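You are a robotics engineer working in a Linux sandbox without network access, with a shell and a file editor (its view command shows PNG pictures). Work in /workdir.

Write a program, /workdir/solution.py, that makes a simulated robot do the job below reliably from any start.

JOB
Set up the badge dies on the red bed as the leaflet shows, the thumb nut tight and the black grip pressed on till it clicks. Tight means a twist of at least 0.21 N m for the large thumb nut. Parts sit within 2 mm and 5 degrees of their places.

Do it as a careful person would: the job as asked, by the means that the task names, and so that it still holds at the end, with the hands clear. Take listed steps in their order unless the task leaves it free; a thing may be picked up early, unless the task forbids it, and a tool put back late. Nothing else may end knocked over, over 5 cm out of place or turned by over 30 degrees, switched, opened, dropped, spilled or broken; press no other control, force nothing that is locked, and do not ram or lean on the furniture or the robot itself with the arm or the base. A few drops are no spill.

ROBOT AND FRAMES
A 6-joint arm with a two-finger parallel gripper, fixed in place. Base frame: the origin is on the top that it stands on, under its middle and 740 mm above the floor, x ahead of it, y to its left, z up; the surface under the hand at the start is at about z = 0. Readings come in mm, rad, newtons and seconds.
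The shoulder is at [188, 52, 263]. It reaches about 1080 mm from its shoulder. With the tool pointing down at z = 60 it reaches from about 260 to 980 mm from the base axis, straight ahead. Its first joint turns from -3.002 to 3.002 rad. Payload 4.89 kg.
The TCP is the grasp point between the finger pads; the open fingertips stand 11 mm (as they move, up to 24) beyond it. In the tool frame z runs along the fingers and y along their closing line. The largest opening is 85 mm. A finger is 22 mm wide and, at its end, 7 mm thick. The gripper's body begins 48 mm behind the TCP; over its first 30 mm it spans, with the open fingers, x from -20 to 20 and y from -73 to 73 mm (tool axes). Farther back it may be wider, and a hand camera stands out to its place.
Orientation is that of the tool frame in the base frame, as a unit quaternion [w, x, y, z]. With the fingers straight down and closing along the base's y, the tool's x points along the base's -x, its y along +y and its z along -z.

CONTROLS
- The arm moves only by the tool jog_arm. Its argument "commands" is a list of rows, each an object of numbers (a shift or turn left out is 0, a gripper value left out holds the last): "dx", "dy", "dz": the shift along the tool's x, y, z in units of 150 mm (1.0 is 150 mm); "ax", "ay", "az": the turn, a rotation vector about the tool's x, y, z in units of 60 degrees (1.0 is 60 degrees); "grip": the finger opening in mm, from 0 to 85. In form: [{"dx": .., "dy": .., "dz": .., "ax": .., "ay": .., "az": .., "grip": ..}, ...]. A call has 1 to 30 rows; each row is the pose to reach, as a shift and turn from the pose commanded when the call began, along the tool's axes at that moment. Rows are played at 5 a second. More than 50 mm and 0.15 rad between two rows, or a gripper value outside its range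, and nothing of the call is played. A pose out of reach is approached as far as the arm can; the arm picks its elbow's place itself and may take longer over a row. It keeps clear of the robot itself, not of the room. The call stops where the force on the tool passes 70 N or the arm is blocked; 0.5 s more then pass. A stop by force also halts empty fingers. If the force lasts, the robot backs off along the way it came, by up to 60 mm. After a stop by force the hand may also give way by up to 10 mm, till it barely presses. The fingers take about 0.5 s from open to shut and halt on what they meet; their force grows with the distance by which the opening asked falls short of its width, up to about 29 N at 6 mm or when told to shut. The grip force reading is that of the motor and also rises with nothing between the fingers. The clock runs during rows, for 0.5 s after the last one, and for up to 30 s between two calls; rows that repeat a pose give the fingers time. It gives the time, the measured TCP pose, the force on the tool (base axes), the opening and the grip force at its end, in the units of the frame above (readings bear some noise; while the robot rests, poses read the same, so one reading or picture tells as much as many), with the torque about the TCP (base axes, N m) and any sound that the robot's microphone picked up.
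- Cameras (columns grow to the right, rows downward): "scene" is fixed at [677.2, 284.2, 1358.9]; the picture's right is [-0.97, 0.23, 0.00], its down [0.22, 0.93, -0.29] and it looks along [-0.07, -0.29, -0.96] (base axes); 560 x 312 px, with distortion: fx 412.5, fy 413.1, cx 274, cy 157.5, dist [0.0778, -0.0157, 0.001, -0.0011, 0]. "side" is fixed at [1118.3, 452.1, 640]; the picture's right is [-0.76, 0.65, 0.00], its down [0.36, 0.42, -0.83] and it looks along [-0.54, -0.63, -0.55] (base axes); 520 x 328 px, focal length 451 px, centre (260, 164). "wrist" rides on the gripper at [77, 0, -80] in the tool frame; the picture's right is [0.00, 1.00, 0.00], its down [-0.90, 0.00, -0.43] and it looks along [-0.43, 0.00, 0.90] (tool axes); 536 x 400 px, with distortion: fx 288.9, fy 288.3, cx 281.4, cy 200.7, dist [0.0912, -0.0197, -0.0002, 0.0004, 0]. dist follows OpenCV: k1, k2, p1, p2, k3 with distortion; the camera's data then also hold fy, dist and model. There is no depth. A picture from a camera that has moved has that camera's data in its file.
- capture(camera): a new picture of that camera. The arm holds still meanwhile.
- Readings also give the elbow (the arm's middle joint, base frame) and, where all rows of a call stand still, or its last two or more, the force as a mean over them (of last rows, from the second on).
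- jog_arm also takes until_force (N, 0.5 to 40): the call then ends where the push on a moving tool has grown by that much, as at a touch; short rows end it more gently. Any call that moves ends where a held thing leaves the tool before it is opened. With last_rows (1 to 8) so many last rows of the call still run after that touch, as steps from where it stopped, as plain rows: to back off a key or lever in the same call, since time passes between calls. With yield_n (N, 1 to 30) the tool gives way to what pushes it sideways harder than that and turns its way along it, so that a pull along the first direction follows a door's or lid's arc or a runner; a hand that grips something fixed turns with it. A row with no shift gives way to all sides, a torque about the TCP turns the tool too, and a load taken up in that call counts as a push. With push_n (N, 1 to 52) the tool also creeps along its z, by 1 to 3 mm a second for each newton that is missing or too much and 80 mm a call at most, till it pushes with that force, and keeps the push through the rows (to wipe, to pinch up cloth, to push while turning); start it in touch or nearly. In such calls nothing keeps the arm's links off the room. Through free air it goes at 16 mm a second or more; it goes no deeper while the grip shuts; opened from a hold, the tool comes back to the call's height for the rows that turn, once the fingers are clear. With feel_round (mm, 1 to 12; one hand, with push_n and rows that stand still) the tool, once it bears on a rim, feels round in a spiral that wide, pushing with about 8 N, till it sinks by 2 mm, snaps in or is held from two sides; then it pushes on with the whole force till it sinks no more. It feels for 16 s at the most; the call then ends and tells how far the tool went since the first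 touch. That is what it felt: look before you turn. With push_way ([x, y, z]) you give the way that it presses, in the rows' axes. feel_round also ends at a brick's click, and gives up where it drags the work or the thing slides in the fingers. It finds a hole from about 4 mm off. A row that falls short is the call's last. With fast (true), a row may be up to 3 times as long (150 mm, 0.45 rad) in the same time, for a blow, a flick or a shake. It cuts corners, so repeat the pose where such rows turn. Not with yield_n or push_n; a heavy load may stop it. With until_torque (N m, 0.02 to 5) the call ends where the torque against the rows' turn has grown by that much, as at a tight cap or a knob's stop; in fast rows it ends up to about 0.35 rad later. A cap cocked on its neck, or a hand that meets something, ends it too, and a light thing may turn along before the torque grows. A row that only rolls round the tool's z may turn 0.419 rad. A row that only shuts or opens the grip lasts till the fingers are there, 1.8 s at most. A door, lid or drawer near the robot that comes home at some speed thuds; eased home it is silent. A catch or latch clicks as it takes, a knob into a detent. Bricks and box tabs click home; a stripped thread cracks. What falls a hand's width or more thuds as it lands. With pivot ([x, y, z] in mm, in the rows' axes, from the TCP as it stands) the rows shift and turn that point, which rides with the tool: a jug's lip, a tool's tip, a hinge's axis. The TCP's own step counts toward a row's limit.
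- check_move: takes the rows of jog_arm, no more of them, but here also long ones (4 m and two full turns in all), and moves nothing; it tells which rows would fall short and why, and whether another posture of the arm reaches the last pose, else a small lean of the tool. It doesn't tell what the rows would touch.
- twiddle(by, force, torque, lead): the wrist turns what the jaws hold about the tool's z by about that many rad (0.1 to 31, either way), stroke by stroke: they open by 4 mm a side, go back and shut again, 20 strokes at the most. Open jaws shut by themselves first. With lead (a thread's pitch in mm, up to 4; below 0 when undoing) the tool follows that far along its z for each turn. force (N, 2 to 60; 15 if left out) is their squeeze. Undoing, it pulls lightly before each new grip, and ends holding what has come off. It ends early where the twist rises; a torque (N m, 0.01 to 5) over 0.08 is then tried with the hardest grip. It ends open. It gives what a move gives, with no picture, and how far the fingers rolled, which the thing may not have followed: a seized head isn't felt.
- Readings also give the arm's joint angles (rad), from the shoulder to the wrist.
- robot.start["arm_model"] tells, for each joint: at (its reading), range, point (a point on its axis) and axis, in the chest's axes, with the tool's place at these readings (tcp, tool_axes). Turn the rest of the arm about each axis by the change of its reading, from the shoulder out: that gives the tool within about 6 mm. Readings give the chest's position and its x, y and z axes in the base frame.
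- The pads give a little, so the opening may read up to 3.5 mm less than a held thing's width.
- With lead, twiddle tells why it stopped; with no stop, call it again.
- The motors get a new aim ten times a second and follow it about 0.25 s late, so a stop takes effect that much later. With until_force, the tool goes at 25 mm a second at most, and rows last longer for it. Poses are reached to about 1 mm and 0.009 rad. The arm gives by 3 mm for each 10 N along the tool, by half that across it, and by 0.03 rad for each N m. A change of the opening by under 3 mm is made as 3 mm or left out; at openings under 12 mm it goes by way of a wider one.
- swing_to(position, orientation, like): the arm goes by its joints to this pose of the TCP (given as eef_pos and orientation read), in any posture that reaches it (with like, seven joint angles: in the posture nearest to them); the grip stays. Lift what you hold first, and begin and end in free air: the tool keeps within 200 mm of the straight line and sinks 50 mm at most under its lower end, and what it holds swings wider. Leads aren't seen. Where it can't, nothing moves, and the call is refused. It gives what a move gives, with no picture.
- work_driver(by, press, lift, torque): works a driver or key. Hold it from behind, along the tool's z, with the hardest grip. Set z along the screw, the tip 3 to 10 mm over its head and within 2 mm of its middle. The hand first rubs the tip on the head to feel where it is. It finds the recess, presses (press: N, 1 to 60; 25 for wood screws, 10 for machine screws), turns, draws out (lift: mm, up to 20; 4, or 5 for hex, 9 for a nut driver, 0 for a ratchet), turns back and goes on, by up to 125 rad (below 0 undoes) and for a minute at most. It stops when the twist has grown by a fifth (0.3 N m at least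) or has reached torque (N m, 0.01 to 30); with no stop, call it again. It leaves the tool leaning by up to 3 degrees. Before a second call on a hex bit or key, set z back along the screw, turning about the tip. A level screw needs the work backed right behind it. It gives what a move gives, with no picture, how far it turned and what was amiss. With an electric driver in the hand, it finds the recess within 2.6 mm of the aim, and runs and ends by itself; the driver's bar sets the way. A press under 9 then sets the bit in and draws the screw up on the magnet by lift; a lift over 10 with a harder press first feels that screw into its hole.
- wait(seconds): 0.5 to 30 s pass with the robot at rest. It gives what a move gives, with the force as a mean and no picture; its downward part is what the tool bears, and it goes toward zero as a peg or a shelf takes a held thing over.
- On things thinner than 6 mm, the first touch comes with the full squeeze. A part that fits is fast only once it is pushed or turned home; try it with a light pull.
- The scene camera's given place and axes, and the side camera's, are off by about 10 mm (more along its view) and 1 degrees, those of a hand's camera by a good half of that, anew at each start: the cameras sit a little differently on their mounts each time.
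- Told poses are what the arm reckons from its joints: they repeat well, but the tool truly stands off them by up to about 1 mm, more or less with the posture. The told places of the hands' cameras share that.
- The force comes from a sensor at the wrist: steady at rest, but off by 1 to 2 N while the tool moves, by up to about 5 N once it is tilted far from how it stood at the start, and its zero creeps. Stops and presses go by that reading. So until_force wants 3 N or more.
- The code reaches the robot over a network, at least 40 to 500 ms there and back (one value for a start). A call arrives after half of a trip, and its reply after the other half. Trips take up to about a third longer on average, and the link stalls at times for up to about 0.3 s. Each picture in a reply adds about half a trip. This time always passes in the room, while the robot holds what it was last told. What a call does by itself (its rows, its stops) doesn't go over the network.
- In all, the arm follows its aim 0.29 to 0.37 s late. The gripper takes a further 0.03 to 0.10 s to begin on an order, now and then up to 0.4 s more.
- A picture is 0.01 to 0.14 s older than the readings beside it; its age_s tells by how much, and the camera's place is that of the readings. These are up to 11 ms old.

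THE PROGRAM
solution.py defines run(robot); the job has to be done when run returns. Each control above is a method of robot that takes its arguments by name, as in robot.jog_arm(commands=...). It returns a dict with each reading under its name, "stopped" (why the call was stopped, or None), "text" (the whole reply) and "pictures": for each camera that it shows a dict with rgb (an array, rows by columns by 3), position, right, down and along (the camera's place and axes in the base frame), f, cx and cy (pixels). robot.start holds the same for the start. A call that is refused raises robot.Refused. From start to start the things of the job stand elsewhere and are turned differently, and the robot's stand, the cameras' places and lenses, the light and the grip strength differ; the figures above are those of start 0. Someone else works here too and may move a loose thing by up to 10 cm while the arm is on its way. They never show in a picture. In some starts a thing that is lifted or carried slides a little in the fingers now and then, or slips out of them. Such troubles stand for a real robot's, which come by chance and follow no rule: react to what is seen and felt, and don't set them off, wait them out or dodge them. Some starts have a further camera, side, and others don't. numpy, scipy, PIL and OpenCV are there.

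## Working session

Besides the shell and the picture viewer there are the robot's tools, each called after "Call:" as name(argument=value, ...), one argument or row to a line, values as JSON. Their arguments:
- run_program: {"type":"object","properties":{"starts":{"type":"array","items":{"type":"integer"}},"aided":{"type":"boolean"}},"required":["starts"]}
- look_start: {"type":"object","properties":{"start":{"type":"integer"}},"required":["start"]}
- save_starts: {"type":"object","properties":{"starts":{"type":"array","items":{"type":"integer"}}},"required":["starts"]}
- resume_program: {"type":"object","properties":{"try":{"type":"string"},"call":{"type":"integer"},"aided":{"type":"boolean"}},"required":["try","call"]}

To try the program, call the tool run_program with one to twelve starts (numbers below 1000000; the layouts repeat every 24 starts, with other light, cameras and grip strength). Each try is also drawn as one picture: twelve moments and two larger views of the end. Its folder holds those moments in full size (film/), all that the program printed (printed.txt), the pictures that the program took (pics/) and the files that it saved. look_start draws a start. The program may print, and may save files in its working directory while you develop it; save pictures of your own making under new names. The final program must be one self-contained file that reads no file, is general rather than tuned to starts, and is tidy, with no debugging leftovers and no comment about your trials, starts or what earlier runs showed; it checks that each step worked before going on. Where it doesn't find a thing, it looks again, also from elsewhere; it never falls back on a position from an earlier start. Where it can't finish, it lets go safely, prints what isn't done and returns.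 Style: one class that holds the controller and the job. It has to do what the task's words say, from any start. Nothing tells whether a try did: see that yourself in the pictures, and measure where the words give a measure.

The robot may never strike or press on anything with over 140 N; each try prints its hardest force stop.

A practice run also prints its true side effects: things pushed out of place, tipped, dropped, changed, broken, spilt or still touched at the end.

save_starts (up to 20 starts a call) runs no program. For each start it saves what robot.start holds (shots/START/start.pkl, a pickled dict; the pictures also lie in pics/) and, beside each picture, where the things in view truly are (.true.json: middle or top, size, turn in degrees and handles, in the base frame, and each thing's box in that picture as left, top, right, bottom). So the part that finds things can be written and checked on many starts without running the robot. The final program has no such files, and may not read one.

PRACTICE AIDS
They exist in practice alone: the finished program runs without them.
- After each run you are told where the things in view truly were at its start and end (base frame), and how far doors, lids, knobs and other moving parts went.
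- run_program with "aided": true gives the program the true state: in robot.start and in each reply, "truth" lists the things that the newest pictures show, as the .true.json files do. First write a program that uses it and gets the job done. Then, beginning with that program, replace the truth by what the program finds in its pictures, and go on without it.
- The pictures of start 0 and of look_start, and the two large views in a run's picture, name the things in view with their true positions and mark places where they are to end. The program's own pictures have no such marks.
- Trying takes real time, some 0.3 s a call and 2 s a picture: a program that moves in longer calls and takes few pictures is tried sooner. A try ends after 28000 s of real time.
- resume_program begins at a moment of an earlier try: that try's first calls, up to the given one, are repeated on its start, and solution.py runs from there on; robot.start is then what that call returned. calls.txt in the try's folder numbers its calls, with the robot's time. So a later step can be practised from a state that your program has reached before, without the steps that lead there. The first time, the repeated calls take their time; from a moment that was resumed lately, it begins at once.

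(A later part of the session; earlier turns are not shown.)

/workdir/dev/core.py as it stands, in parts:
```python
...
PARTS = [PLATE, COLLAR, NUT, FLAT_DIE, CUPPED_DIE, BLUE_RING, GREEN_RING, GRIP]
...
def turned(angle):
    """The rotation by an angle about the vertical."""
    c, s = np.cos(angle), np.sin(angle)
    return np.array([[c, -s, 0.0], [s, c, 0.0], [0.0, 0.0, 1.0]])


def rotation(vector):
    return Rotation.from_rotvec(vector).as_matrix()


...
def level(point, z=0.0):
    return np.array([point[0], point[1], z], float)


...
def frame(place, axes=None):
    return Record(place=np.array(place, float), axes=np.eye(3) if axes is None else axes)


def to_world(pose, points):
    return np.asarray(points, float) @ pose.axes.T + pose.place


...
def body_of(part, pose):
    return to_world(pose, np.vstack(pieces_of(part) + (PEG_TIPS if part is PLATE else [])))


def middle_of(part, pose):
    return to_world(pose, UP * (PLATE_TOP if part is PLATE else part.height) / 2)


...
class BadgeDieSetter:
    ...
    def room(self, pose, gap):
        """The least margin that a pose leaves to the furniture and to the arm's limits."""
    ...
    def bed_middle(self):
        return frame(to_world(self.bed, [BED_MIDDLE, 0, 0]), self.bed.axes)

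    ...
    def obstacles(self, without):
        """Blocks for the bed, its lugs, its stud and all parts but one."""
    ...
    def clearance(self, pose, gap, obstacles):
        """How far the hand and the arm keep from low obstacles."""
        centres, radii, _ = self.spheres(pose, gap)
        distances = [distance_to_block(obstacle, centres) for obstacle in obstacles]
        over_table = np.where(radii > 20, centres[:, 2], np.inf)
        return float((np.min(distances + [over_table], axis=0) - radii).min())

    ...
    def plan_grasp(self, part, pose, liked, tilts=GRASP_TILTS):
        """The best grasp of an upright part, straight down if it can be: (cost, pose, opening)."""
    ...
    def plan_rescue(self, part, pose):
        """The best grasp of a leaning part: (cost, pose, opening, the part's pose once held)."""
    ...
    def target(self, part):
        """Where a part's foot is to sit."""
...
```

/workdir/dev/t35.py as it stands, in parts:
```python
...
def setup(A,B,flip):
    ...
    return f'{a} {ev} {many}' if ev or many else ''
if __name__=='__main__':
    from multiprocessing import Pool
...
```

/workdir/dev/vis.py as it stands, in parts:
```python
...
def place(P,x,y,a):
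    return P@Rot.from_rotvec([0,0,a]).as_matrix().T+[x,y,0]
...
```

```bash
cd /workdir/dev && grep -H "set down" ../runs/*/log.txt | awk '{print $NF}' | sort -n | awk '{a[NR]=$1} END{print NR; for(i=1;i<=NR;i++) printf "%s ", a[i]; print ""}'; grep -h -m1 "stock" ../runs/*/log.txt | awk -F, '{print NF}' | sort | uniq -c; df -h /workdir | tail -1; cat p3_view.py
```

```text
239
-4.8 -4.3 -4.1 -4.1 -3.8 -3.5 -3.5 -3.1 -2.9 -2.5 -2.1 -1.8 -1.8 -1.5 -1.4 -1.4 -1.3 -1.3 -1.2 -1.1 -1.1 -0.9 -0.9 -0.7 -0.7 -0.7 -0.6 -0.6 -0.5 -0.5 -0.5 -0.4 -0.4 -0.4 -0.4 -0.4 -0.4 -0.4 -0.3 -0.3 -0.3 -0.3 -0.3 -0.3 -0.3 -0.3 -0.3 -0.3 -0.3 -0.3 -0.3 -0.3 -0.2 -0.2 -0.2 -0.2 -0.2 -0.2 -0.2 -0.2 -0.2 -0.2 -0.1 -0.1 -0.1 -0.1 -0.1 -0.1 -0.1 -0.1 -0.1 -0.1 -0.1 -0.1 -0.0 -0.0 -0.0 -0.0 -0.0 -0.0 -0.0 -0.0 -0.0 -0.0 -0.0 -0.0 -0.0 0.0 0.0 0.0 0.0 0.0 0.0 0.0 0.1 0.1 0.1 0.1 0.1 0.1 0.1 0.1 0.1 0.1 0.2 0.2 0.2 0.3 0.3 0.3 0.3 0.3 0.3 0.3 0.3 0.3 0.3 0.4 0.4 0.4 0.4 0.5 0.5 0.5 0.6 0.6 0.8 0.8 0.9 0.9 0.9 0.9 1.0 1.1 1.1 1.1 1.2 1.3 1.4 1.4 1.4 1.4 1.4 1.6 1.7 1.7 1.7 1.8 1.9 2.0 2.1 2.1 2.2 2.7 2.7 2.9 2.9 3.0 3.0 3.3 3.3 3.5 3.7 3.7 3.7 3.9 3.9 4.0 4.0 4.0 4.2 4.4 4.4 4.6 4.7 4.8 4.9 5.0 5.0 5.1 5.1 5.1 5.2 5.2 5.2 5.2 5.2 5.2 5.2 5.3 5.3 5.4 5.4 5.4 5.4 5.5 5.5 5.6 5.6 5.6 5.6 5.6 5.6 5.7 5.8 5.9 6.0 6.0 6.0 6.0 6.1 6.2 6.2 6.4 6.5 6.5 6.6 7.0 7.1 7.1 7.6 8.1 8.1 8.2 8.3 8.5 8.7 9.0 9.1 9.2 9.6 10.2 10.2 10.2 12.0 14.2 17.1 21.6 37.6 
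      1 12
      9 14
     51 16
      1 5
      4 7
     27 8
/dev/vda        252G   11G   71G  13% /

def make_view(picture, mount=np.zeros(6)):
    """A picture with its camera's pose and lens, and its colours relative to the wooden top."""
    u, _, v = np.linalg.svd(np.column_stack([picture[k] for k in ("right", "down", "along")]))
    rgb = np.asarray(picture["rgb"], np.float32)
    view = Record(told=frame(picture["position"], u @ v), rgb=rgb,
                  focal=np.array([picture["f"], picture.get("fy", picture["f"])]),
                  centre=np.array([picture["cx"], picture["cy"]]),
                  dist=np.array(picture.get("dist", np.zeros(5)), float),
                  clear=np.ones(rgb.shape[:2], np.float32))
    logs = np.log(cv2.GaussianBlur(rgb, (0, 0), 0.6) + 8)
    tones = np.dstack([logs[..., 0] - logs[..., 1], logs[..., 2] - logs[..., 1], logs[..., 1]])
    red, blue, light = tones.transpose(2, 0, 1)
    wooden = (red > 0.05) & (red < 0.5) & (blue < -0.2) & (blue > -0.8) & (light > 4.2)
    wood = np.median(tones[wooden] if wooden.mean() > 0.02 else tones.reshape(-1, 3), axis=0)
    view.tones = tones - wood
    # Edges are sought in an image that plays down mere shadows on the wood and lifts dark places.
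    dimness = np.clip(cv2.GaussianBlur(view.tones[..., 2], (0, 0), 6), -1.5, 0)[..., None]
    relative = rgb / np.exp(wood[2] + 0.8 * dimness + np.float32([wood[0], 0, wood[1]]))
    view.ink = relative @ np.float32([[10, 70, -25], [10, -70, -25], [10, 0, 50]])
    remount(view, mount)
    return view


def remount(view, mount):
    """Corrects the told camera pose by a shift and a turn in the camera's own axes."""
    view.place = to_world(view.told, mount[:3])
    view.axes = view.told.axes @ rotation(mount[3:])


def project(view, points):
    """The pixels of points; those far outside the field of view come out off the picture."""
    local = to_local(view, points)
    depth = np.maximum(local[..., 2], 1e-3)
    x, y = np.clip(local[..., 0] / depth, -1.6, 1.6), np.clip(local[..., 1] / depth, -1.6, 1.6)
    k1, k2, p1, p2, k3 = view.dist
    r = x * x + y * y
    gain = 1 + r * (k1 + r * (k2 + r * k3))
    bent = [x * gain + 2 * p1 * x * y + p2 * (r + 2 * x * x),
            y * gain + 2 * p2 * x * y + p1 * (r + 2 * y * y)]
    return np.stack(bent, -1) * view.focal + view.centre


def sample(image, pixels, interpolation=cv2.INTER_LINEAR):
    """An image's values at a 2-D array of pixels, zero off the picture."""
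    pixels = pixels.astype(np.float32)
    return cv2.remap(image, pixels[..., 0], pixels[..., 1], interpolation)


def mask_hand(view, tool, gap):
    """Marks what the fingers, their links and the palm hide in a picture of the hand camera."""
    tip, half = fingertip(gap), gap / 2
    stations = [(11.5, half - 0.3, half + 8, tip + 0.5), (12.5, half - 0.3, half + 15, tip - 20),
                (14, half - 0.3, half + 24, tip - 39), (21, 0.6 * half, 75, -45)]
    for side in (-1, 1):
        for pair in zip(stations, stations[1:]):
            corners = [(sx * x, side * y, z) for x, inner, outer, z in pair
                       for sx in (-1, 1) for y in (inner, outer)]
            mask_solid(view, to_world(tool, corners))
    mask_solid(view, to_world(tool, lattice(40, 40, 10, (2, 2, 2)) - UP * 63))
    view.clear[:3] = view.clear[-3:] = view.clear[:, :3] = view.clear[:, -3:] = 0


def silhouette(view, points):
    """The pixels that a convex solid, given by points that fill it, covers in a picture."""
    covered = np.zeros(view.clear.shape, np.uint8)
    ahead = points[to_local(view, points)[:, 2] > 5]
    if len(ahead) > 2:
        cv2.fillConvexPoly(covered, cv2.convexHull(np.int32(project(view, ahead))), 1)
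    return covered


def mask_solid(view, points):
    view.clear[silhouette(view, points) > 0] = 0


def ramp(values, low, high):
    """Rises from 0 at low to 1 at high, whichever of the two is greater."""
    return np.clip((values - low) / (high - low), 0, 1).astype(np.float32)


def colour_match(view, colour):
    """How well each pixel matches a named colour, from 0 to 1."""
    red, blue, light = view.tones.transpose(2, 0, 1)
    if colour == "red":
        return ramp(red + blue, 0.3, 0.55) * ramp(red, -0.05, 0.1)
    if colour == "blue":
        return ramp(blue, 0.5, 0.7) * ramp(red, -0.25, -0.4)
    if colour == "green":
        return ramp(red, -0.3, -0.5) * ramp(blue, 0.3, 0.1)
    if colour == "gold":
        glare = ramp(view.rgb[..., 1], 215, 240) * ramp(light, 0.3, 0.45) * ramp(blue, 0.35, 0.25)
        return np.maximum(ramp(blue, -0.15, -0.35) * ramp(red, -0.45, -0.3), glare)
    if colour == "black":
        dark = np.maximum(ramp(light, -0.3, -0.7) * ramp(blue, 0.05, 0.2),
                          ramp(light, -1.1, -1.4) * ramp(blue, -0.3, -0.15))
        return dark * ramp(abs(red + 0.1), 0.45, 0.3)
    neutral = ramp(blue, 0.1, 0.25) * ramp(red, 0.0, -0.1)
    if colour == "white":
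        return neutral * ramp(light, -0.1, 0.15)
    if colour == "grey":
        return neutral * ramp(light, -1.1, -0.7) * ramp(red, -0.55, -0.4)
    return ramp(abs(red), 0.2, 0.1) * ramp(abs(blue), 0.3, 0.18)


def grid_around(centre, reach, cell):
    """A level grid of points about a centre: rows along y, columns along x."""
    ticks = np.arange(-round(reach / cell), round(reach / cell) + 1) * cell
    x, y = np.meshgrid(ticks, ticks)
    return np.dstack([x, y, 0 * x]) + centre


def level_shifts(reach):
    return grid_around(np.zeros(3), reach, 0.6).reshape(-1, 3)


def seen_from_above(views, colour, grid):
    """The views' mean colour match on a grid, and where any of them sees the grid."""
    total, weight = 0.0, 0.0
    for view in views:
        pixels = project(view, grid)
        clear = sample(view.clear, pixels)
        total = total + clear * sample(colour_match(view, colour), pixels)
        weight = weight + clear
    return total / (weight + 1e-6), np.minimum(weight, 1)


def best_patch(image, grid, inside, around, angles, allowed=True):
    """Where a rectangle holds a colour and the rest of a larger one lacks it: (score, pose).

    The rectangles are given as (half length, least y, greatest y) in the pose's frame.
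    """
    cell = grid[0, 1, 0] - grid[0, 0, 0]
    spots = grid_around(np.zeros(3), np.hypot(around[0], np.abs(around[1:]).max()) + cell, cell)
    best = (-1.0, None)
    for angle in angles:
        x, y, _ = (spots @ turned(angle)).transpose(2, 0, 1)
        inner, outer = (ramp(np.minimum(half - abs(x), np.minimum(y - low, high - y)),
                             -cell / 2, cell / 2) for half, low, high in (inside, around))
        kernel = inner / inner.sum() - (outer - inner) / (outer - inner).sum()
        scores = cv2.filter2D(image, -1, kernel, borderType=cv2.BORDER_CONSTANT) * allowed
        index = np.unravel_index(scores.argmax(), scores.shape)
        if scores[index] > best[0]:
            best = (float(scores[index]), frame(grid[index], turned(angle)))
    return best


def edge_profiles(view, image, points, tangents, reach):
    """An image's slope across a projected outline, at offsets of up to reach pixels."""
    pixels = project(view, points)
    along = unit(project(view, points + 0.3 * tangents) - pixels)
    normals = np.column_stack([-along[:, 1], along[:, 0]])
    offsets = np.arange(-reach - 0.75, reach + 0.76, 0.25)
    lines = pixels[:, None] + offsets[None, :, None] * normals[:, None]
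    values = sum(sample(image, lines + k * along[:, None], cv2.INTER_CUBIC) for k in (-0.8, 0, 0.8))
    values = values.reshape(*lines.shape[:2], -1) / 3
    clear = sample(view.clear, lines)[:, 2:-2] > 0.99
    return Record(pixels=pixels, normals=normals, offsets=offsets[2:-2], clear=clear,
                  slopes=(values[:, 4:] - values[:, :-4]) * clear[..., None])


def nearest_edges(profiles, strength, reach):
    """The strongest nearby peak of each profile: its pixel and its strength."""
    peaks = np.zeros_like(strength)
    middle = strength[:, 1:-1]
    peaks[:, 1:-1] = middle * ((middle >= strength[:, 2:]) & (middle >= strength[:, :-2])
                               & profiles.clear[:, 2:] & profiles.clear[:, :-2])
    index = (peaks * np.exp(-0.5 * (profiles.offsets / reach) ** 2)).argmax(1)
    rows, index = np.arange(len(index)), np.clip(index, 1, strength.shape[1] - 2)
    before, at, after = (strength[rows, index + k] for k in (-1, 0, 1))
    fine = np.clip(0.5 * (after - before) / (2 * at - before - after + 1e-6), -1, 1)
    offsets = profiles.offsets[index] + 0.25 * fine
    return profiles.pixels + offsets[:, None] * profiles.normals, peaks[rows, index]


def rectangle_edges(length, width, z, skip=0.0):
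    """Points and outward normals along a rectangle, without the middle of its short sides."""
    long = np.arange(-length / 2 + 5, length / 2 - 4, 4.0)
    short = np.linspace(-width / 2 + 4, width / 2 - 4, 25)
    short = short[abs(short) >= skip]
    points, normals = [], []
    for side in (-1, 1):
        points += [(x, side * width / 2, z) for x in long]
        points += [(side * length / 2, y, z) for y in short]
        normals += [(0, side, 0)] * len(long) + [(side, 0, 0)] * len(short)
    return np.array(points, float), np.array(normals, float)


def bed_outline(view, middle):
    """The bed's rounded top edges as a camera sees them, and which of them face away from it."""
    points, normals = rectangle_edges(BED_LENGTH - 2 * BED_FILLET, BED_WIDTH - 2 * BED_FILLET,
                                      BED_TOP - BED_FILLET, skip=15)
    points, normals = to_world(middle, points), normals @ middle.axes.T
    tangents, rays = np.cross(UP, normals), points - view.place
    grazing = unit(np.cross(rays, tangents))
    return points + BED_FILLET * grazing, tangents, (rays * normals).sum(1) > 0


def fit_bed_and_mount(views, middle):
    """Fits the bed's pose and the hand camera's offset on its mount to several views at once."""
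    def apply(values):
        for view in views:
            remount(view, values[:6])
        return frame(level(values[6:8]), turned(values[8]))

    def misses(values):
        bed = apply(values)
        parts = [((project(view, bed_outline(view, bed)[0][used]) - pixels) * normals).sum(1)
                 for view, (used, pixels, normals) in zip(views, edges)]
        return np.concatenate(parts + [values[:6] / [8, 8, 8, 0.02, 0.02, 0.02]])

    values = np.r_[np.zeros(6), middle.place[:2], heading(middle)]
    for reach in (36, 20, 8, 4, 2):
        bed, edges = apply(values), []
        for view in views:
            points, tangents, far = bed_outline(view, bed)
            image = (view.rgb @ np.float32([1, -1.5, 0.4]) if reach < 10
                     else 80 * colour_match(view, "red"))
            profiles = edge_profiles(view, image, points, tangents, reach)
            pixels, strength = nearest_edges(profiles, -profiles.slopes[..., 0], reach)
            used = far & (strength > 6)
            edges.append((used, pixels[used], profiles.normals[used]))
        fit = least_squares(misses, values, loss="cauchy", f_scale=reach / 5, x_scale="jac",
                            max_nfev=20)
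        values = fit.x
    agreeing = np.count_nonzero(abs(fit.fun) < 0.6) / max(len(views), 3)
    return apply(values), values[:6], agreeing


def part_outline(view, part, pose):
    """Points and tangents, in a part's frame, of those of its edges that a camera can see."""
    def rim(x, y, z, radius):
        outward = circle(1.0, 0.0, int(16 + 2 * radius))
        return radius * outward + (x, y, z), np.cross(UP, outward)

    from_above = to_local(pose, view.place)[2] > part.height / 2
    if part is PLATE:
        points, normals = rectangle_edges(PLATE_LENGTH, PLATE_WIDTH, PLATE_TOP * from_above)
        pieces = [(points, np.cross(UP, normals))]
        pieces += [rim(x, y, PLATE_TOP * from_above, radius) for x, y, radius in PLATE_HOLES]
    else:
        pieces = [rim(0, 0, z, radius) for radius, z in (part.rims if from_above else part.under)]
        if part.hull:
            hull = part.hull if from_above else part.hull + part.under
            points, tangents = map(np.vstack, zip(*[rim(0, 0, z, r) for r, z in hull]))
            pixels = np.float32(project(view, to_world(pose, points)))
            outer = cv2.convexHull(pixels, returnPoints=False)[:, 0]
            pieces.append((points[outer], tangents[outer]))
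    return tuple(map(np.vstack, zip(*pieces)))


def best_shift(view, part, pose, shifts):
    """The shift of a pose that puts most of a part's outline on edges: (score, pose)."""
    points, tangents = part_outline(view, part, pose)
    pixels = project(view, to_world(pose, points))
    along = unit(project(view, to_world(pose, points + 0.3 * tangents)) - pixels)
    across = np.column_stack([-along[:, 1], along[:, 0]])
    pixels = project(view, to_world(pose, points)[None] + shifts[:, None])
    steps = np.linalg.norm(sample(view.ink, pixels + across) - sample(view.ink, pixels - across),
                           axis=2)
    clear = sample(view.clear, pixels + 2 * across) * sample(view.clear, pixels - 2 * across)
    scores = (clear * steps / (steps + 12) + 0.3 * (1 - clear)).mean(1)
    return float(scores.max()), frame(pose.place + shifts[scores.argmax()], pose.axes)


def fit_part(views, part, pose, freedom, reaches=(3, 2, 1.5)):
    """Fits a part's edges to the views: its pose, and the share of its edges that were found.

    The freedom tells how far the pose may shift and turn in its own axes.
    """
    freedom = np.array(freedom, float) * [1, 1, 1, 1, 1, part is PLATE]
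    free, middle = freedom > 0, UP * part.height / 2

    def moved(values):
        change = np.zeros(6)
        change[free] = values * freedom[free]
        axes = pose.axes @ rotation(change[3:])
        return frame(to_world(pose, middle + change[:3]) - axes @ middle, axes)

    def misses(values):
        trial = moved(values)
        return np.concatenate([((project(view, to_world(trial, points)) - pixels) * normals).sum(1)
                               for view, points, pixels, normals in edges] + [0.5 * values])

    values = np.zeros(free.sum())
    for reach in reaches:
        trial, edges, expected = moved(values), [], 0
        for view in views:
            points, tangents = part_outline(view, part, trial)
            profiles = edge_profiles(view, view.ink, to_world(trial, points),
                                     tangents @ trial.axes.T, reach)
            steepness = np.linalg.norm(profiles.slopes, axis=2)
            pixels, strength = nearest_edges(profiles, steepness, reach)
            used = strength > 2.5
            expected += np.count_nonzero(profiles.clear.all(1))
            edges.append((view, points[used], pixels[used], profiles.normals[used]))
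        fit = least_squares(misses, values, loss="cauchy", f_scale=reach / 3, max_nfev=15)
        values = fit.x
    found = np.count_nonzero(abs(fit.fun[:-len(values)]) < 0.8)
    return moved(values), found / max(expected, 20)


def refind(view, part, pose, reach):
    """Fits a part that stands within some reach of a pose: (pose, share of its edges found)."""
    _, pose = best_shift(view, part, pose, level_shifts(reach))
    return fit_part([view], part, pose, SLIDE)


def stands_on_its_head(views, part, pose, share):
    """Whether a part, of whose edges a share fit upright, fits about as well upside down."""
    if part not in (NUT, FLAT_DIE, CUPPED_DIE):
        return False
    _, inverted = fit_part(views, part, turned_over(part, on_table(pose)), SLIDE)
    return inverted > max(share - 0.18, 0.5)


def spot_round_part(view, part, grid):
    """A score for each grid point: a round part's colour is there, and not around it."""
    inner, outer, height = part.face
    cell, match = grid[0, 1, 0] - grid[0, 0, 0], colour_match(view, part.colour)
    top, foot = (project(view, grid + UP * z) for z in (height, 0.0))
    clear, on_face = sample(view.clear, top), sample(match, top)
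    column = np.minimum(on_face, sample(match, foot))
    if part.height > 20:
        column = np.minimum(column, sample(match, project(view, grid + UP * part.height)))
    radii = np.linalg.norm(grid_around(np.zeros(3), part.radius + 12, cell), axis=2)

    def mean_within(image, low, high):
        band = ramp(np.minimum(radii - low + cell * (low == 0), high - radii), -cell / 2, cell / 2)
        seen, total = (cv2.filter2D(layer, -1, band / band.sum(), borderType=cv2.BORDER_CONSTANT)
                       for layer in (clear, clear * image))
        return total / (seen + 1e-3), seen

    inside, seen = mean_within(on_face, inner, outer)
    around, _ = mean_within(column, part.radius + 1.5, part.radius + 8)
    hollow = mean_within(column, 0, inner - 2)[0] if inner else 0
    return (inside - 1.5 * around - 0.3 * hollow) * ramp(seen, 0.5, 0.9)


def ground_in_view(view):
    """A grid on the table that covers the nearer part of a picture."""
    height = view.place[2]
    ahead = level(view.axes[:, 2]) * min(height / max(-view.axes[2, 2], 0.3), 400)
    reach, cell = min(1.15 * height, 450), np.clip(height / 190, 1, 2)
    return grid_around(level(view.place) + ahead, reach, cell)


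def round_candidates(view, part, grid, allowed):
    """The likeliest places of a round part in a view, as (score, part, pose)."""
    scores, found = spot_round_part(view, part, grid) * allowed, []
    for _ in range(3):
        index = np.unravel_index(scores.argmax(), scores.shape)
        if scores[index] < 0.35:
            break
        pose, share = refind(view, part, frame(grid[index]), 7)
        found.append((float(scores[index] * share), part, pose))
        scores = scores * (np.linalg.norm(grid - grid[index], axis=2) > 1.2 * part.radius)
    return found


def plate_patch(image, grid, allowed):
    """Where an image on a grid has a patch of the plate's shape: (score, pose)."""
    half = np.array([PLATE_LENGTH, -PLATE_WIDTH, PLATE_WIDTH]) / 2
    return best_patch(image, grid, half, half + [12, -12, 12], np.radians(np.arange(0, 180, 3)),
                      allowed)


def plate_candidates(view, grid, allowed):
    """The likeliest place of the plate in a view, as (score, part, pose)."""
    grid = grid[::2, ::2] + UP * PLATE_TOP
    grey, seen = seen_from_above([view], "grey", grid)
    score, pose = plate_patch(grey + 0.35 * (1 - seen), grid, allowed[::2, ::2])
    if score < 0.45:
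        return []
    pose, _ = fit_part([view], PLATE, on_table(pose), SLIDE, (10, 5, 3))
    shifts = np.arange(-40, 40, 0.5)[:, None] * pose.axes[:, 0]
    _, pose = max((best_shift(view, PLATE, frame(pose.place, pose.axes @ turned(turn)), shifts)
                   for turn in (0, np.pi)), key=FIRST)
    pose, share = fit_part([view], PLATE, pose, SLIDE)
    return [(1.0 + score * share, PLATE, pose)] if share > 0.45 else []


def without_overlaps(candidates, least):
    """The best candidate for each part, no two of them in one place."""
    chosen = {}
    for score, part, pose in sorted(candidates, key=lambda candidate: -candidate[0]):
        free = all(distance_across(footprint(other, place), pose.place) > 0.6 * part.radius
                   for _, other, place in chosen.values())
        if score > least and part.name not in chosen and free:
            chosen[part.name] = (score, part, pose)
    return list(chosen.values())


def evidence_of(view, part, others):
    """For each pixel: 1 where it shows a part's colour, -1 where it shows the table or the bed."""
    match = colour_match(view, part.colour)
    for other, pose in others:
        covered = cv2.dilate(silhouette(view, body_of(other, pose)), np.ones((5, 5))) > 0
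        covered &= view.clear > 0
        if part is COLLAR and other is PLATE and covered.any():
            _, blue, light = (view.tones[covered] - np.median(view.tones[covered], axis=0)).T
            match[covered] = colour_match(view, "grey")[covered] * ramp(light - 2 * blue, 0.15, 0.3)
        elif other.colour in LOOKALIKES[part.colour]:
            match[covered] = 0
    backdrop = np.maximum(colour_match(view, "wood"), colour_match(view, "red"))
    return np.float32((match - (1 - match) * (0.3 + 0.7 * backdrop)) * view.clear)


def spot_fallen(views, evidence, part, grid, allowed):
    """Where on a grid the views agree best on a patch of a part's colour: (score, its middle)."""
    span = np.linalg.norm(grid_around(np.zeros(3), 2 * part.radius, 3), axis=2)
    inner, outer = span <= part.radius, (span > 1.4 * part.radius) & (span <= 2 * part.radius)
    kernel, found = np.float32(inner / inner.sum() - 1.2 * outer / outer.sum()), []
    for height in (10, 22, 34, 46, 58):
        raised = grid + UP * height
        layers = [sample(np.maximum(image, 0), project(view, raised))
                  for view, image in zip(views, evidence)]
        if part is PLATE:
            found.append(plate_patch(np.mean(layers, axis=0), raised, allowed))
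            continue
        patches = [cv2.filter2D(layer, -1, kernel) for layer in layers]
        scores = (np.mean(patches, axis=0) - 0.3 * np.std(patches, axis=0)) * allowed
        found.append((float(scores.max()), frame(raised.reshape(-1, 3)[scores.argmax()])))
    return max(found, key=FIRST)


def fit_fallen(views, evidence, part, middle):
    """The pose, at any lean, whose silhouettes cover a part's colour best."""
    pieces = pieces_of(part)
    bores = [circle(part.bore, z) for z in (0, part.height)] if part.bore > 10 else []
    points = np.vstack(pieces + bores) - middle_of(part, frame(np.zeros(3)))
    ends = np.cumsum([len(piece) for piece in pieces + bores])[:-1]

    def rated(place, axes):
        world, total, area = points @ axes.T + place, 0.0, 0.0
        for view, image in zip(views, evidence):
            pixels = np.clip(project(view, world), 0, np.array(image.shape[::-1]) - 1)
            low, high = np.int32(pixels.min(0)), np.int32(pixels.max(0)) + 1
            window = image[low[1]:high[1], low[0]:high[0]]
            hulls = map(cv2.convexHull, np.split(np.int32((pixels - low) * 16), ends))
            shapes = [cv2.fillConvexPoly(np.zeros(window.shape, np.uint8), hull, 1, shift=4)
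                      for hull in hulls]
            shape = shapes[0] | shapes[len(pieces) - 1]
            if bores:
                shape &= ~(shapes[-1] & shapes[-2])
            scale = (np.linalg.norm(middle.place - view.place) / view.focal[0]) ** 2
            total, area = total + scale * window[shape > 0].sum(), area + scale * shape.sum()
        sunk = max(0.0, -1 - world[:, 2].min())
        return Record(value=total - 0.03 * sunk * area, place=place, axes=axes)

    def climb(best, shift, turn):
        for _ in range(8):
            start = best
            for step in np.vstack([np.eye(3), -np.eye(3)]):
                best = max(best, rated(best.place + shift * step, best.axes), key=lambda r: r.value)
                if turn and (part is PLATE or not step[2]):
                    trial = rated(best.place, best.axes @ rotation(turn * step))
                    best = max(best, trial, key=lambda r: r.value)
            if best is start:
                break
        return best

    if part is PLATE:
        starts = [middle.axes @ rotation([0, pitch, 0]) @ rotation([roll, 0, 0])
                  for roll in np.radians(np.arange(-60, 91, 30)) for pitch in (-0.2, 0, 0.2)]
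    else:
        starts = [turned(azimuth) @ rotation([0, lean, 0])
                  for lean in np.radians(np.arange(0, 91 if part.reversible else 181, 30))
                  for azimuth in np.linspace(0, 2 * np.pi, int(2 + 11.5 * np.sin(lean)))[:-1]]
    trials = [rated(middle.place, axes) for axes in starts]
    for keep, shift, turn in ((60, 4, 0), (16, 2, 0.2), (6, 1, 0.1), (3, 0.5, 0.04)):
        trials = [climb(trial, shift, turn * (0.3 if part is PLATE else 1))
                  for trial in sorted(trials, key=lambda r: -r.value)[:keep]]
    best = max(trials, key=lambda r: r.value)
    return frame(best.place - middle_of(part, frame(np.zeros(3), best.axes)), best.axes)


def fit_any_way_round(views, part, rough):
    """Refines a rough pose by the edges, which also tell which way round it lies: (pose, share)."""
    def refined(starts):
        return [fit_part(views, part, start, ANY_WAY, (8, 5, 3, 2, 1.5)) for start in starts]

    flips = np.eye(3)[:3 if part is PLATE else 1]
    fits = refined([rough] + [turned_over(part, rough, axis) for axis in flips])
    if max(share for _, share in fits) < 0.65:
        fits += refined(reoriented(part, rough, turned(turn) @ rough.axes)
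                        for turn in np.radians(np.arange(30, 360, 30)))
    pose, share = max(fits, key=lambda fit: fit[1])
    log('   ways', [(round(np.degrees(lean_of(p))), round(s, 2)) for p, s in fits])  #D
    return turned_over(part, pose) if part.reversible and pose.axes[2, 2] < 0 else pose, share
```

Call:
run_program(
  starts=[4026,4008],
  aided=true,
)

```text
start 4026: the program ran to its end; ended at 564 s after 242 calls; force stops 0; side effects: none; picture: runs/060_start4026/film.png
truly, at the start (base frame, mm): die plate middle [405.0, -337.0, 12.0], turned 180.0 degrees; nylon collar middle [940.0, -239.0, 6.0], turned -8.0 degrees; flat die middle [440.0, -55.0, 13.0], turned 166.0 degrees; blue die ring middle [717.0, -273.0, 8.0], turned 124.0 degrees; cupped die middle [593.0, -26.0, 13.0], turned -16.0 degrees; green die ring middle [581.0, -275.0, 8.0], turned -138.0 degrees; large thumb nut middle [832.0, -282.0, 8.0], turned -142.0 degrees; plate grip middle [254.0, -199.0, 13.0], turned 169.0 degrees; leaflet middle [583.0, -482.0, 133.0], turned -172.0 degrees
truly, at the end (base frame, mm): die plate middle [577.0, -166.0, 28.0], turned -174.0 degrees; nylon collar middle [591.0, -165.0, 34.0], turned -8.0 degrees; flat die middle [655.0, -158.0, 41.0], turned 165.0 degrees; blue die ring middle [655.0, -158.0, 42.0], turned 112.0 degrees; cupped die middle [527.0, -171.0, 41.0], turned -16.0 degrees; green die ring middle [527.0, -172.0, 42.0], turned -138.0 degrees; large thumb nut middle [591.0, -164.0, 47.0], turned 139.0 degrees; plate grip middle [484.0, -176.0, 41.0], turned -176.0 degrees; leaflet middle [583.0, -482.0, 133.0], turned -172.0 degrees

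start 4008: the program ran to its end; ended at 482 s after 209 calls; force stops 0; side effects: none; picture: runs/060_start4008/film.png
truly, at the start (base frame, mm): die plate middle [503.0, -287.0, 12.0], turned 19.0 degrees; nylon collar middle [701.0, -259.0, 6.0], turned 95.0 degrees; flat die middle [337.0, -214.0, 13.0], turned 134.0 degrees; blue die ring middle [745.0, -93.0, 8.0], turned -92.0 degrees; cupped die middle [832.0, -364.0, 13.0], turned -19.0 degrees; green die ring middle [571.0, -66.0, 8.0], turned 117.0 degrees; large thumb nut middle [836.0, -31.0, 8.0], turned -16.0 degrees; plate grip middle [431.0, -69.0, 13.0], turned 178.0 degrees; leaflet middle [547.0, -479.0, 133.0], turned -177.0 degrees
truly, at the end (base frame, mm): die plate middle [567.0, -159.0, 28.0], turned 179.0 degrees; nylon collar middle [582.0, -159.0, 34.0], turned 95.0 degrees; flat die middle [645.0, -160.0, 41.0], turned 134.0 degrees; blue die ring middle [645.0, -160.0, 42.0], turned -92.0 degrees; cupped die middle [517.0, -158.0, 41.0], turned -19.0 degrees; green die ring middle [517.0, -159.0, 42.0], turned 162.0 degrees; large thumb nut middle [581.0, -159.0, 47.0], turned -81.0 degrees; plate grip middle [473.0, -157.0, 41.0], turned 178.0 degrees; leaflet middle [547.0, -479.0, 133.0], turned -177.0 degrees
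```

```bash
cd /workdir && head -20 runs/060_start4026/log.txt | cut -c1-200; echo; tail -14 runs/060_start4008/log.txt | cut -c1-200; tail -32 runs/058_start4008/calls.txt; ls runs/058_start4008/pics | grep png | tail -14
```

```text
   stock ['plate', 'green ring', 'nylon collar', 'blue ring', 'black grip', 'thumb nut']
plate
   stock ['plate', 'green ring']
   grasp 0.0 tilt 0 opening 61.1
   hover share 0.91 0.96 [ 405.7 -337.7    0.8] T[405, -337, 12] y180 t0
   gripped 45.9 1.02 [ 0.63 -0.15 23.44]
   hold 45.9 0.2 1.01 T[586, -248, 48] y-174 t0 off[-0.4 -0.5  0.3]
   touch 0.1 [0.4, 0.6, -2.2] [ 0.2 -0.2  0.1]
   inspect plate 0.94 [-0.32  0.1   1.09] 0.4 T[577, -166, 28] y-174 t0
nylon collar
   stock ['nylon collar']
   grasp 7.5 tilt 0.15 opening 36.7
   hover share 0.93 0.87 [ 939.7 -239.2    0.9] T[940, -239, 6] y-8 t0
   gripped 21.1 0.74 [ 1.25 -0.1  26.52]
   set down 0.0 [ 804. -211.    0.] 0.15 -0.0 0.0
   stock ['nylon collar', 'thumb nut']
   grasp 0.0 tilt 0 opening 36.7
   hover share 0.94 0.9 [ 804.3 -211.1    0.7] T[804, -211, 6] y-8 t0
   gripped 21.1 0.82 [ 0.23 -0.1  25.47]
   hold 21.1 0.2 0.71 T[598, -235, 42] y-8 t0 off[-0.2  0.2  0. ]

   inspect green ring 0.74 [-0.03  0.83  0.51] 0.7 T[517, -159, 42] y162 t0
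black grip
   stock ['black grip']
   grasp 0.0 tilt 0 opening 36.8
   hover share 0.92 0.84 [429.9 -68.8   1. ] T[431, -69, 13] y178 t0
   gripped 22.0 0.83 [-0.01 -0.05 29.89]
   hold 22.0 0.5 0.86 T[475, -86, 49] y178 t0 off[-1.   0.8 -0. ]
   touch 1.3 [-0.4, 0.7, 6.3] [-0.4  0.1  1.3]
   push 20 {} [ 472.3 -156.8   60. ] [-3.4, 2.5, 18.5] None None
   [201] jog_arm ['heard: snap']  [472.1, -156.8, 58.7] 22.0
   push 32 {} [ 472.1 -156.8   58.7] [-5.9, 4.6, 31.9] None None
   inspect black grip 0.89 [ 0.54 -0.18  1.72] 0.0 T[473, -157, 41] y178 t0
DONE
calls 209 pictures 63 cpu 12 time 482.5
201 494.4 s capture
202 496.7 s jog_arm
203 496.8 s capture
204 499.6 s jog_arm
205 499.7 s capture
206 502.1 s jog_arm
207 502.2 s capture
208 503.5 s jog_arm
209 505.8 s jog_arm
210 507.8 s jog_arm
211 507.9 s capture
212 510.6 s jog_arm
213 510.7 s capture
214 512.1 s jog_arm
215 513.1 s jog_arm
216 514.3 s jog_arm
217 515.9 s jog_arm
218 518.5 s jog_arm
219 518.6 s capture
220 522.4 s jog_arm
221 522.4 s capture
222 527.6 s jog_arm
223 527.7 s capture
224 533.0 s jog_arm
225 536.6 s jog_arm
226 536.7 s capture
227 542.0 s jog_arm
228 547.2 s jog_arm
229 547.3 s capture
230 550.1 s jog_arm
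231 551.1 s jog_arm
232 552.3 s jog_arm
217_wrist.png
224_wrist.png
226_wrist.png
234_wrist.png
236_wrist.png
238_wrist.png
240_wrist.png
244_wrist.png
246_wrist.png
252_wrist.png
255_wrist.png
257_wrist.png
260_wrist.png
263_wrist.png
```

```bash
cd /workdir/dev && cat > t39.py <<'E'
import sys, numpy as np, time
from t35 import *
def lying(part,az,lean=np.pi/2):
    axes=C.turned(az)@C.rotation([0,lean,0]); p=C.frame(np.zeros(3),axes)
    p.place=-C.level(C.middle_of(part,p)); p.place[2]-=C.body_of(part,p)[:,2].min(); return p
def case(a):
    B,seed=a; rng=np.random.default_rng(seed*24+B); j=setup(B,B,0)
    part=[C.COLLAR,C.NUT,C.GRIP,C.FLAT_DIE,C.BLUE_RING][seed%5]
    for p in C.PARTS[:C.PARTS.index(part)]: j.loose.pop(p.name,0); j.fitted[p.name]=j.target(p)
    j.loose={}
    where=['side','end','ledge','upright','leaflet'][seed//5%5]
    p=lying(part,rng.uniform(0,6.283),0 if where=='upright' else np.pi/2+0.3*(part is C.FLAT_DIE)); body=C.body_of(part,p)@j.bed.axes; s=rng.choice([-1,1]); gap=rng.uniform(0,2)
    mid=j.bed_middle()
    if where in('side','upright'): q=[rng.uniform(-110,110),s*(41.8+gap+(-s*body[:,1]).max()),0]
    elif where=='end': t=rng.choice([-1,1]); q=[s*(112+gap+(-s*body[:,0]).max()),t*(12+(-t*body[:,1]).max()+rng.uniform(0,15)),0]
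    elif where=='ledge':
        q=[rng.uniform(-100,100),s*(24+gap+(-s*body[:,1]).max()),16]
        if abs(q[1])>41: return None
    else:
        mid=j.leaflet; body=C.body_of(part,p)@mid.axes; q=[rng.uniform(-150,150),-gap-body[:,1].max()+5,0]
    p.place=p.place+C.to_world(mid,q)
    t0=time.time()
    if where=='upright': cost,g,op=j.plan_grasp(part,p,j.work_yaw)
    else: cost,g,op,_=j.plan_rescue(part,p)
    return part.name,where,cost,j.clearance(g,op,j.obstacles(part)),j.room(g,op),time.time()-t0
if __name__=='__main__':
    from multiprocessing import Pool
    with Pool(2) as P: R=[r for r in P.map(case,[(B,s) for B in range(0,24,2) for s in range(25)]) if r]
    for k in sorted({r[:2] for r in R}):
        v=np.array([r[2:] for r in R if r[:2]==k]); print(k,len(v),'unsafe',(v[:,0]>=70).sum(),'clear<1',(v[:,1]<1).sum(),'room<0',(v[:,2]<0).sum(),'cost',np.percentile(v[:,0],[50,100]).round(),'t',v[:,3].max().round(1))
E
time python3 t39.py
```

```text
('black grip', 'end') 12 unsafe 2 clear<1 10 room<0 0 cost [44. 74.] t 0.7
('black grip', 'leaflet') 12 unsafe 0 clear<1 0 room<0 4 cost [14. 49.] t 0.7
('black grip', 'ledge') 9 unsafe 2 clear<1 4 room<0 0 cost [40. 80.] t 0.7
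('black grip', 'side') 12 unsafe 3 clear<1 4 room<0 0 cost [20. 76.] t 0.7
('black grip', 'upright') 12 unsafe 0 clear<1 1 room<0 0 cost [16. 27.] t 0.5
('blue ring', 'end') 12 unsafe 0 clear<1 0 room<0 0 cost [ 4. 27.] t 0.7
('blue ring', 'leaflet') 12 unsafe 0 clear<1 0 room<0 3 cost [25. 38.] t 0.7
('blue ring', 'ledge') 5 unsafe 0 clear<1 0 room<0 0 cost [3. 9.] t 0.7
('blue ring', 'side') 12 unsafe 0 clear<1 0 room<0 0 cost [ 7. 14.] t 0.7
('blue ring', 'upright') 12 unsafe 0 clear<1 0 room<0 0 cost [1. 1.] t 0.1
('flat die', 'end') 12 unsafe 0 clear<1 0 room<0 0 cost [ 3. 40.] t 0.7
('flat die', 'leaflet') 12 unsafe 0 clear<1 0 room<0 3 cost [26. 38.] t 0.7
('flat die', 'side') 12 unsafe 0 clear<1 0 room<0 0 cost [ 5. 25.] t 0.7
('flat die', 'upright') 12 unsafe 0 clear<1 0 room<0 0 cost [1. 1.] t 0.1
('nylon collar', 'end') 12 unsafe 3 clear<1 9 room<0 0 cost [66. 80.] t 0.7
('nylon collar', 'leaflet') 12 unsafe 0 clear<1 0 room<0 10 cost [47. 55.] t 0.7
('nylon collar', 'ledge') 12 unsafe 0 clear<1 6 room<0 0 cost [44. 66.] t 0.7
('nylon collar', 'side') 12 unsafe 4 clear<1 11 room<0 0 cost [58. 74.] t 0.7
('nylon collar', 'upright') 12 unsafe 0 clear<1 7 room<0 0 cost [22. 33.] t 0.5
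('thumb nut', 'end') 12 unsafe 1 clear<1 10 room<0 0 cost [37. 70.] t 0.7
('thumb nut', 'leaflet') 12 unsafe 0 clear<1 0 room<0 3 cost [22. 40.] t 0.7
('thumb nut', 'ledge') 10 unsafe 0 clear<1 3 room<0 0 cost [22. 42.] t 0.7
('thumb nut', 'side') 12 unsafe 0 clear<1 5 room<0 0 cost [33. 67.] t 0.7
('thumb nut', 'upright') 12 unsafe 0 clear<1 0 room<0 0 cost [2. 4.] t 0.1
real	1m19.371s
user	2m35.022s
sys	0m0.144s
```

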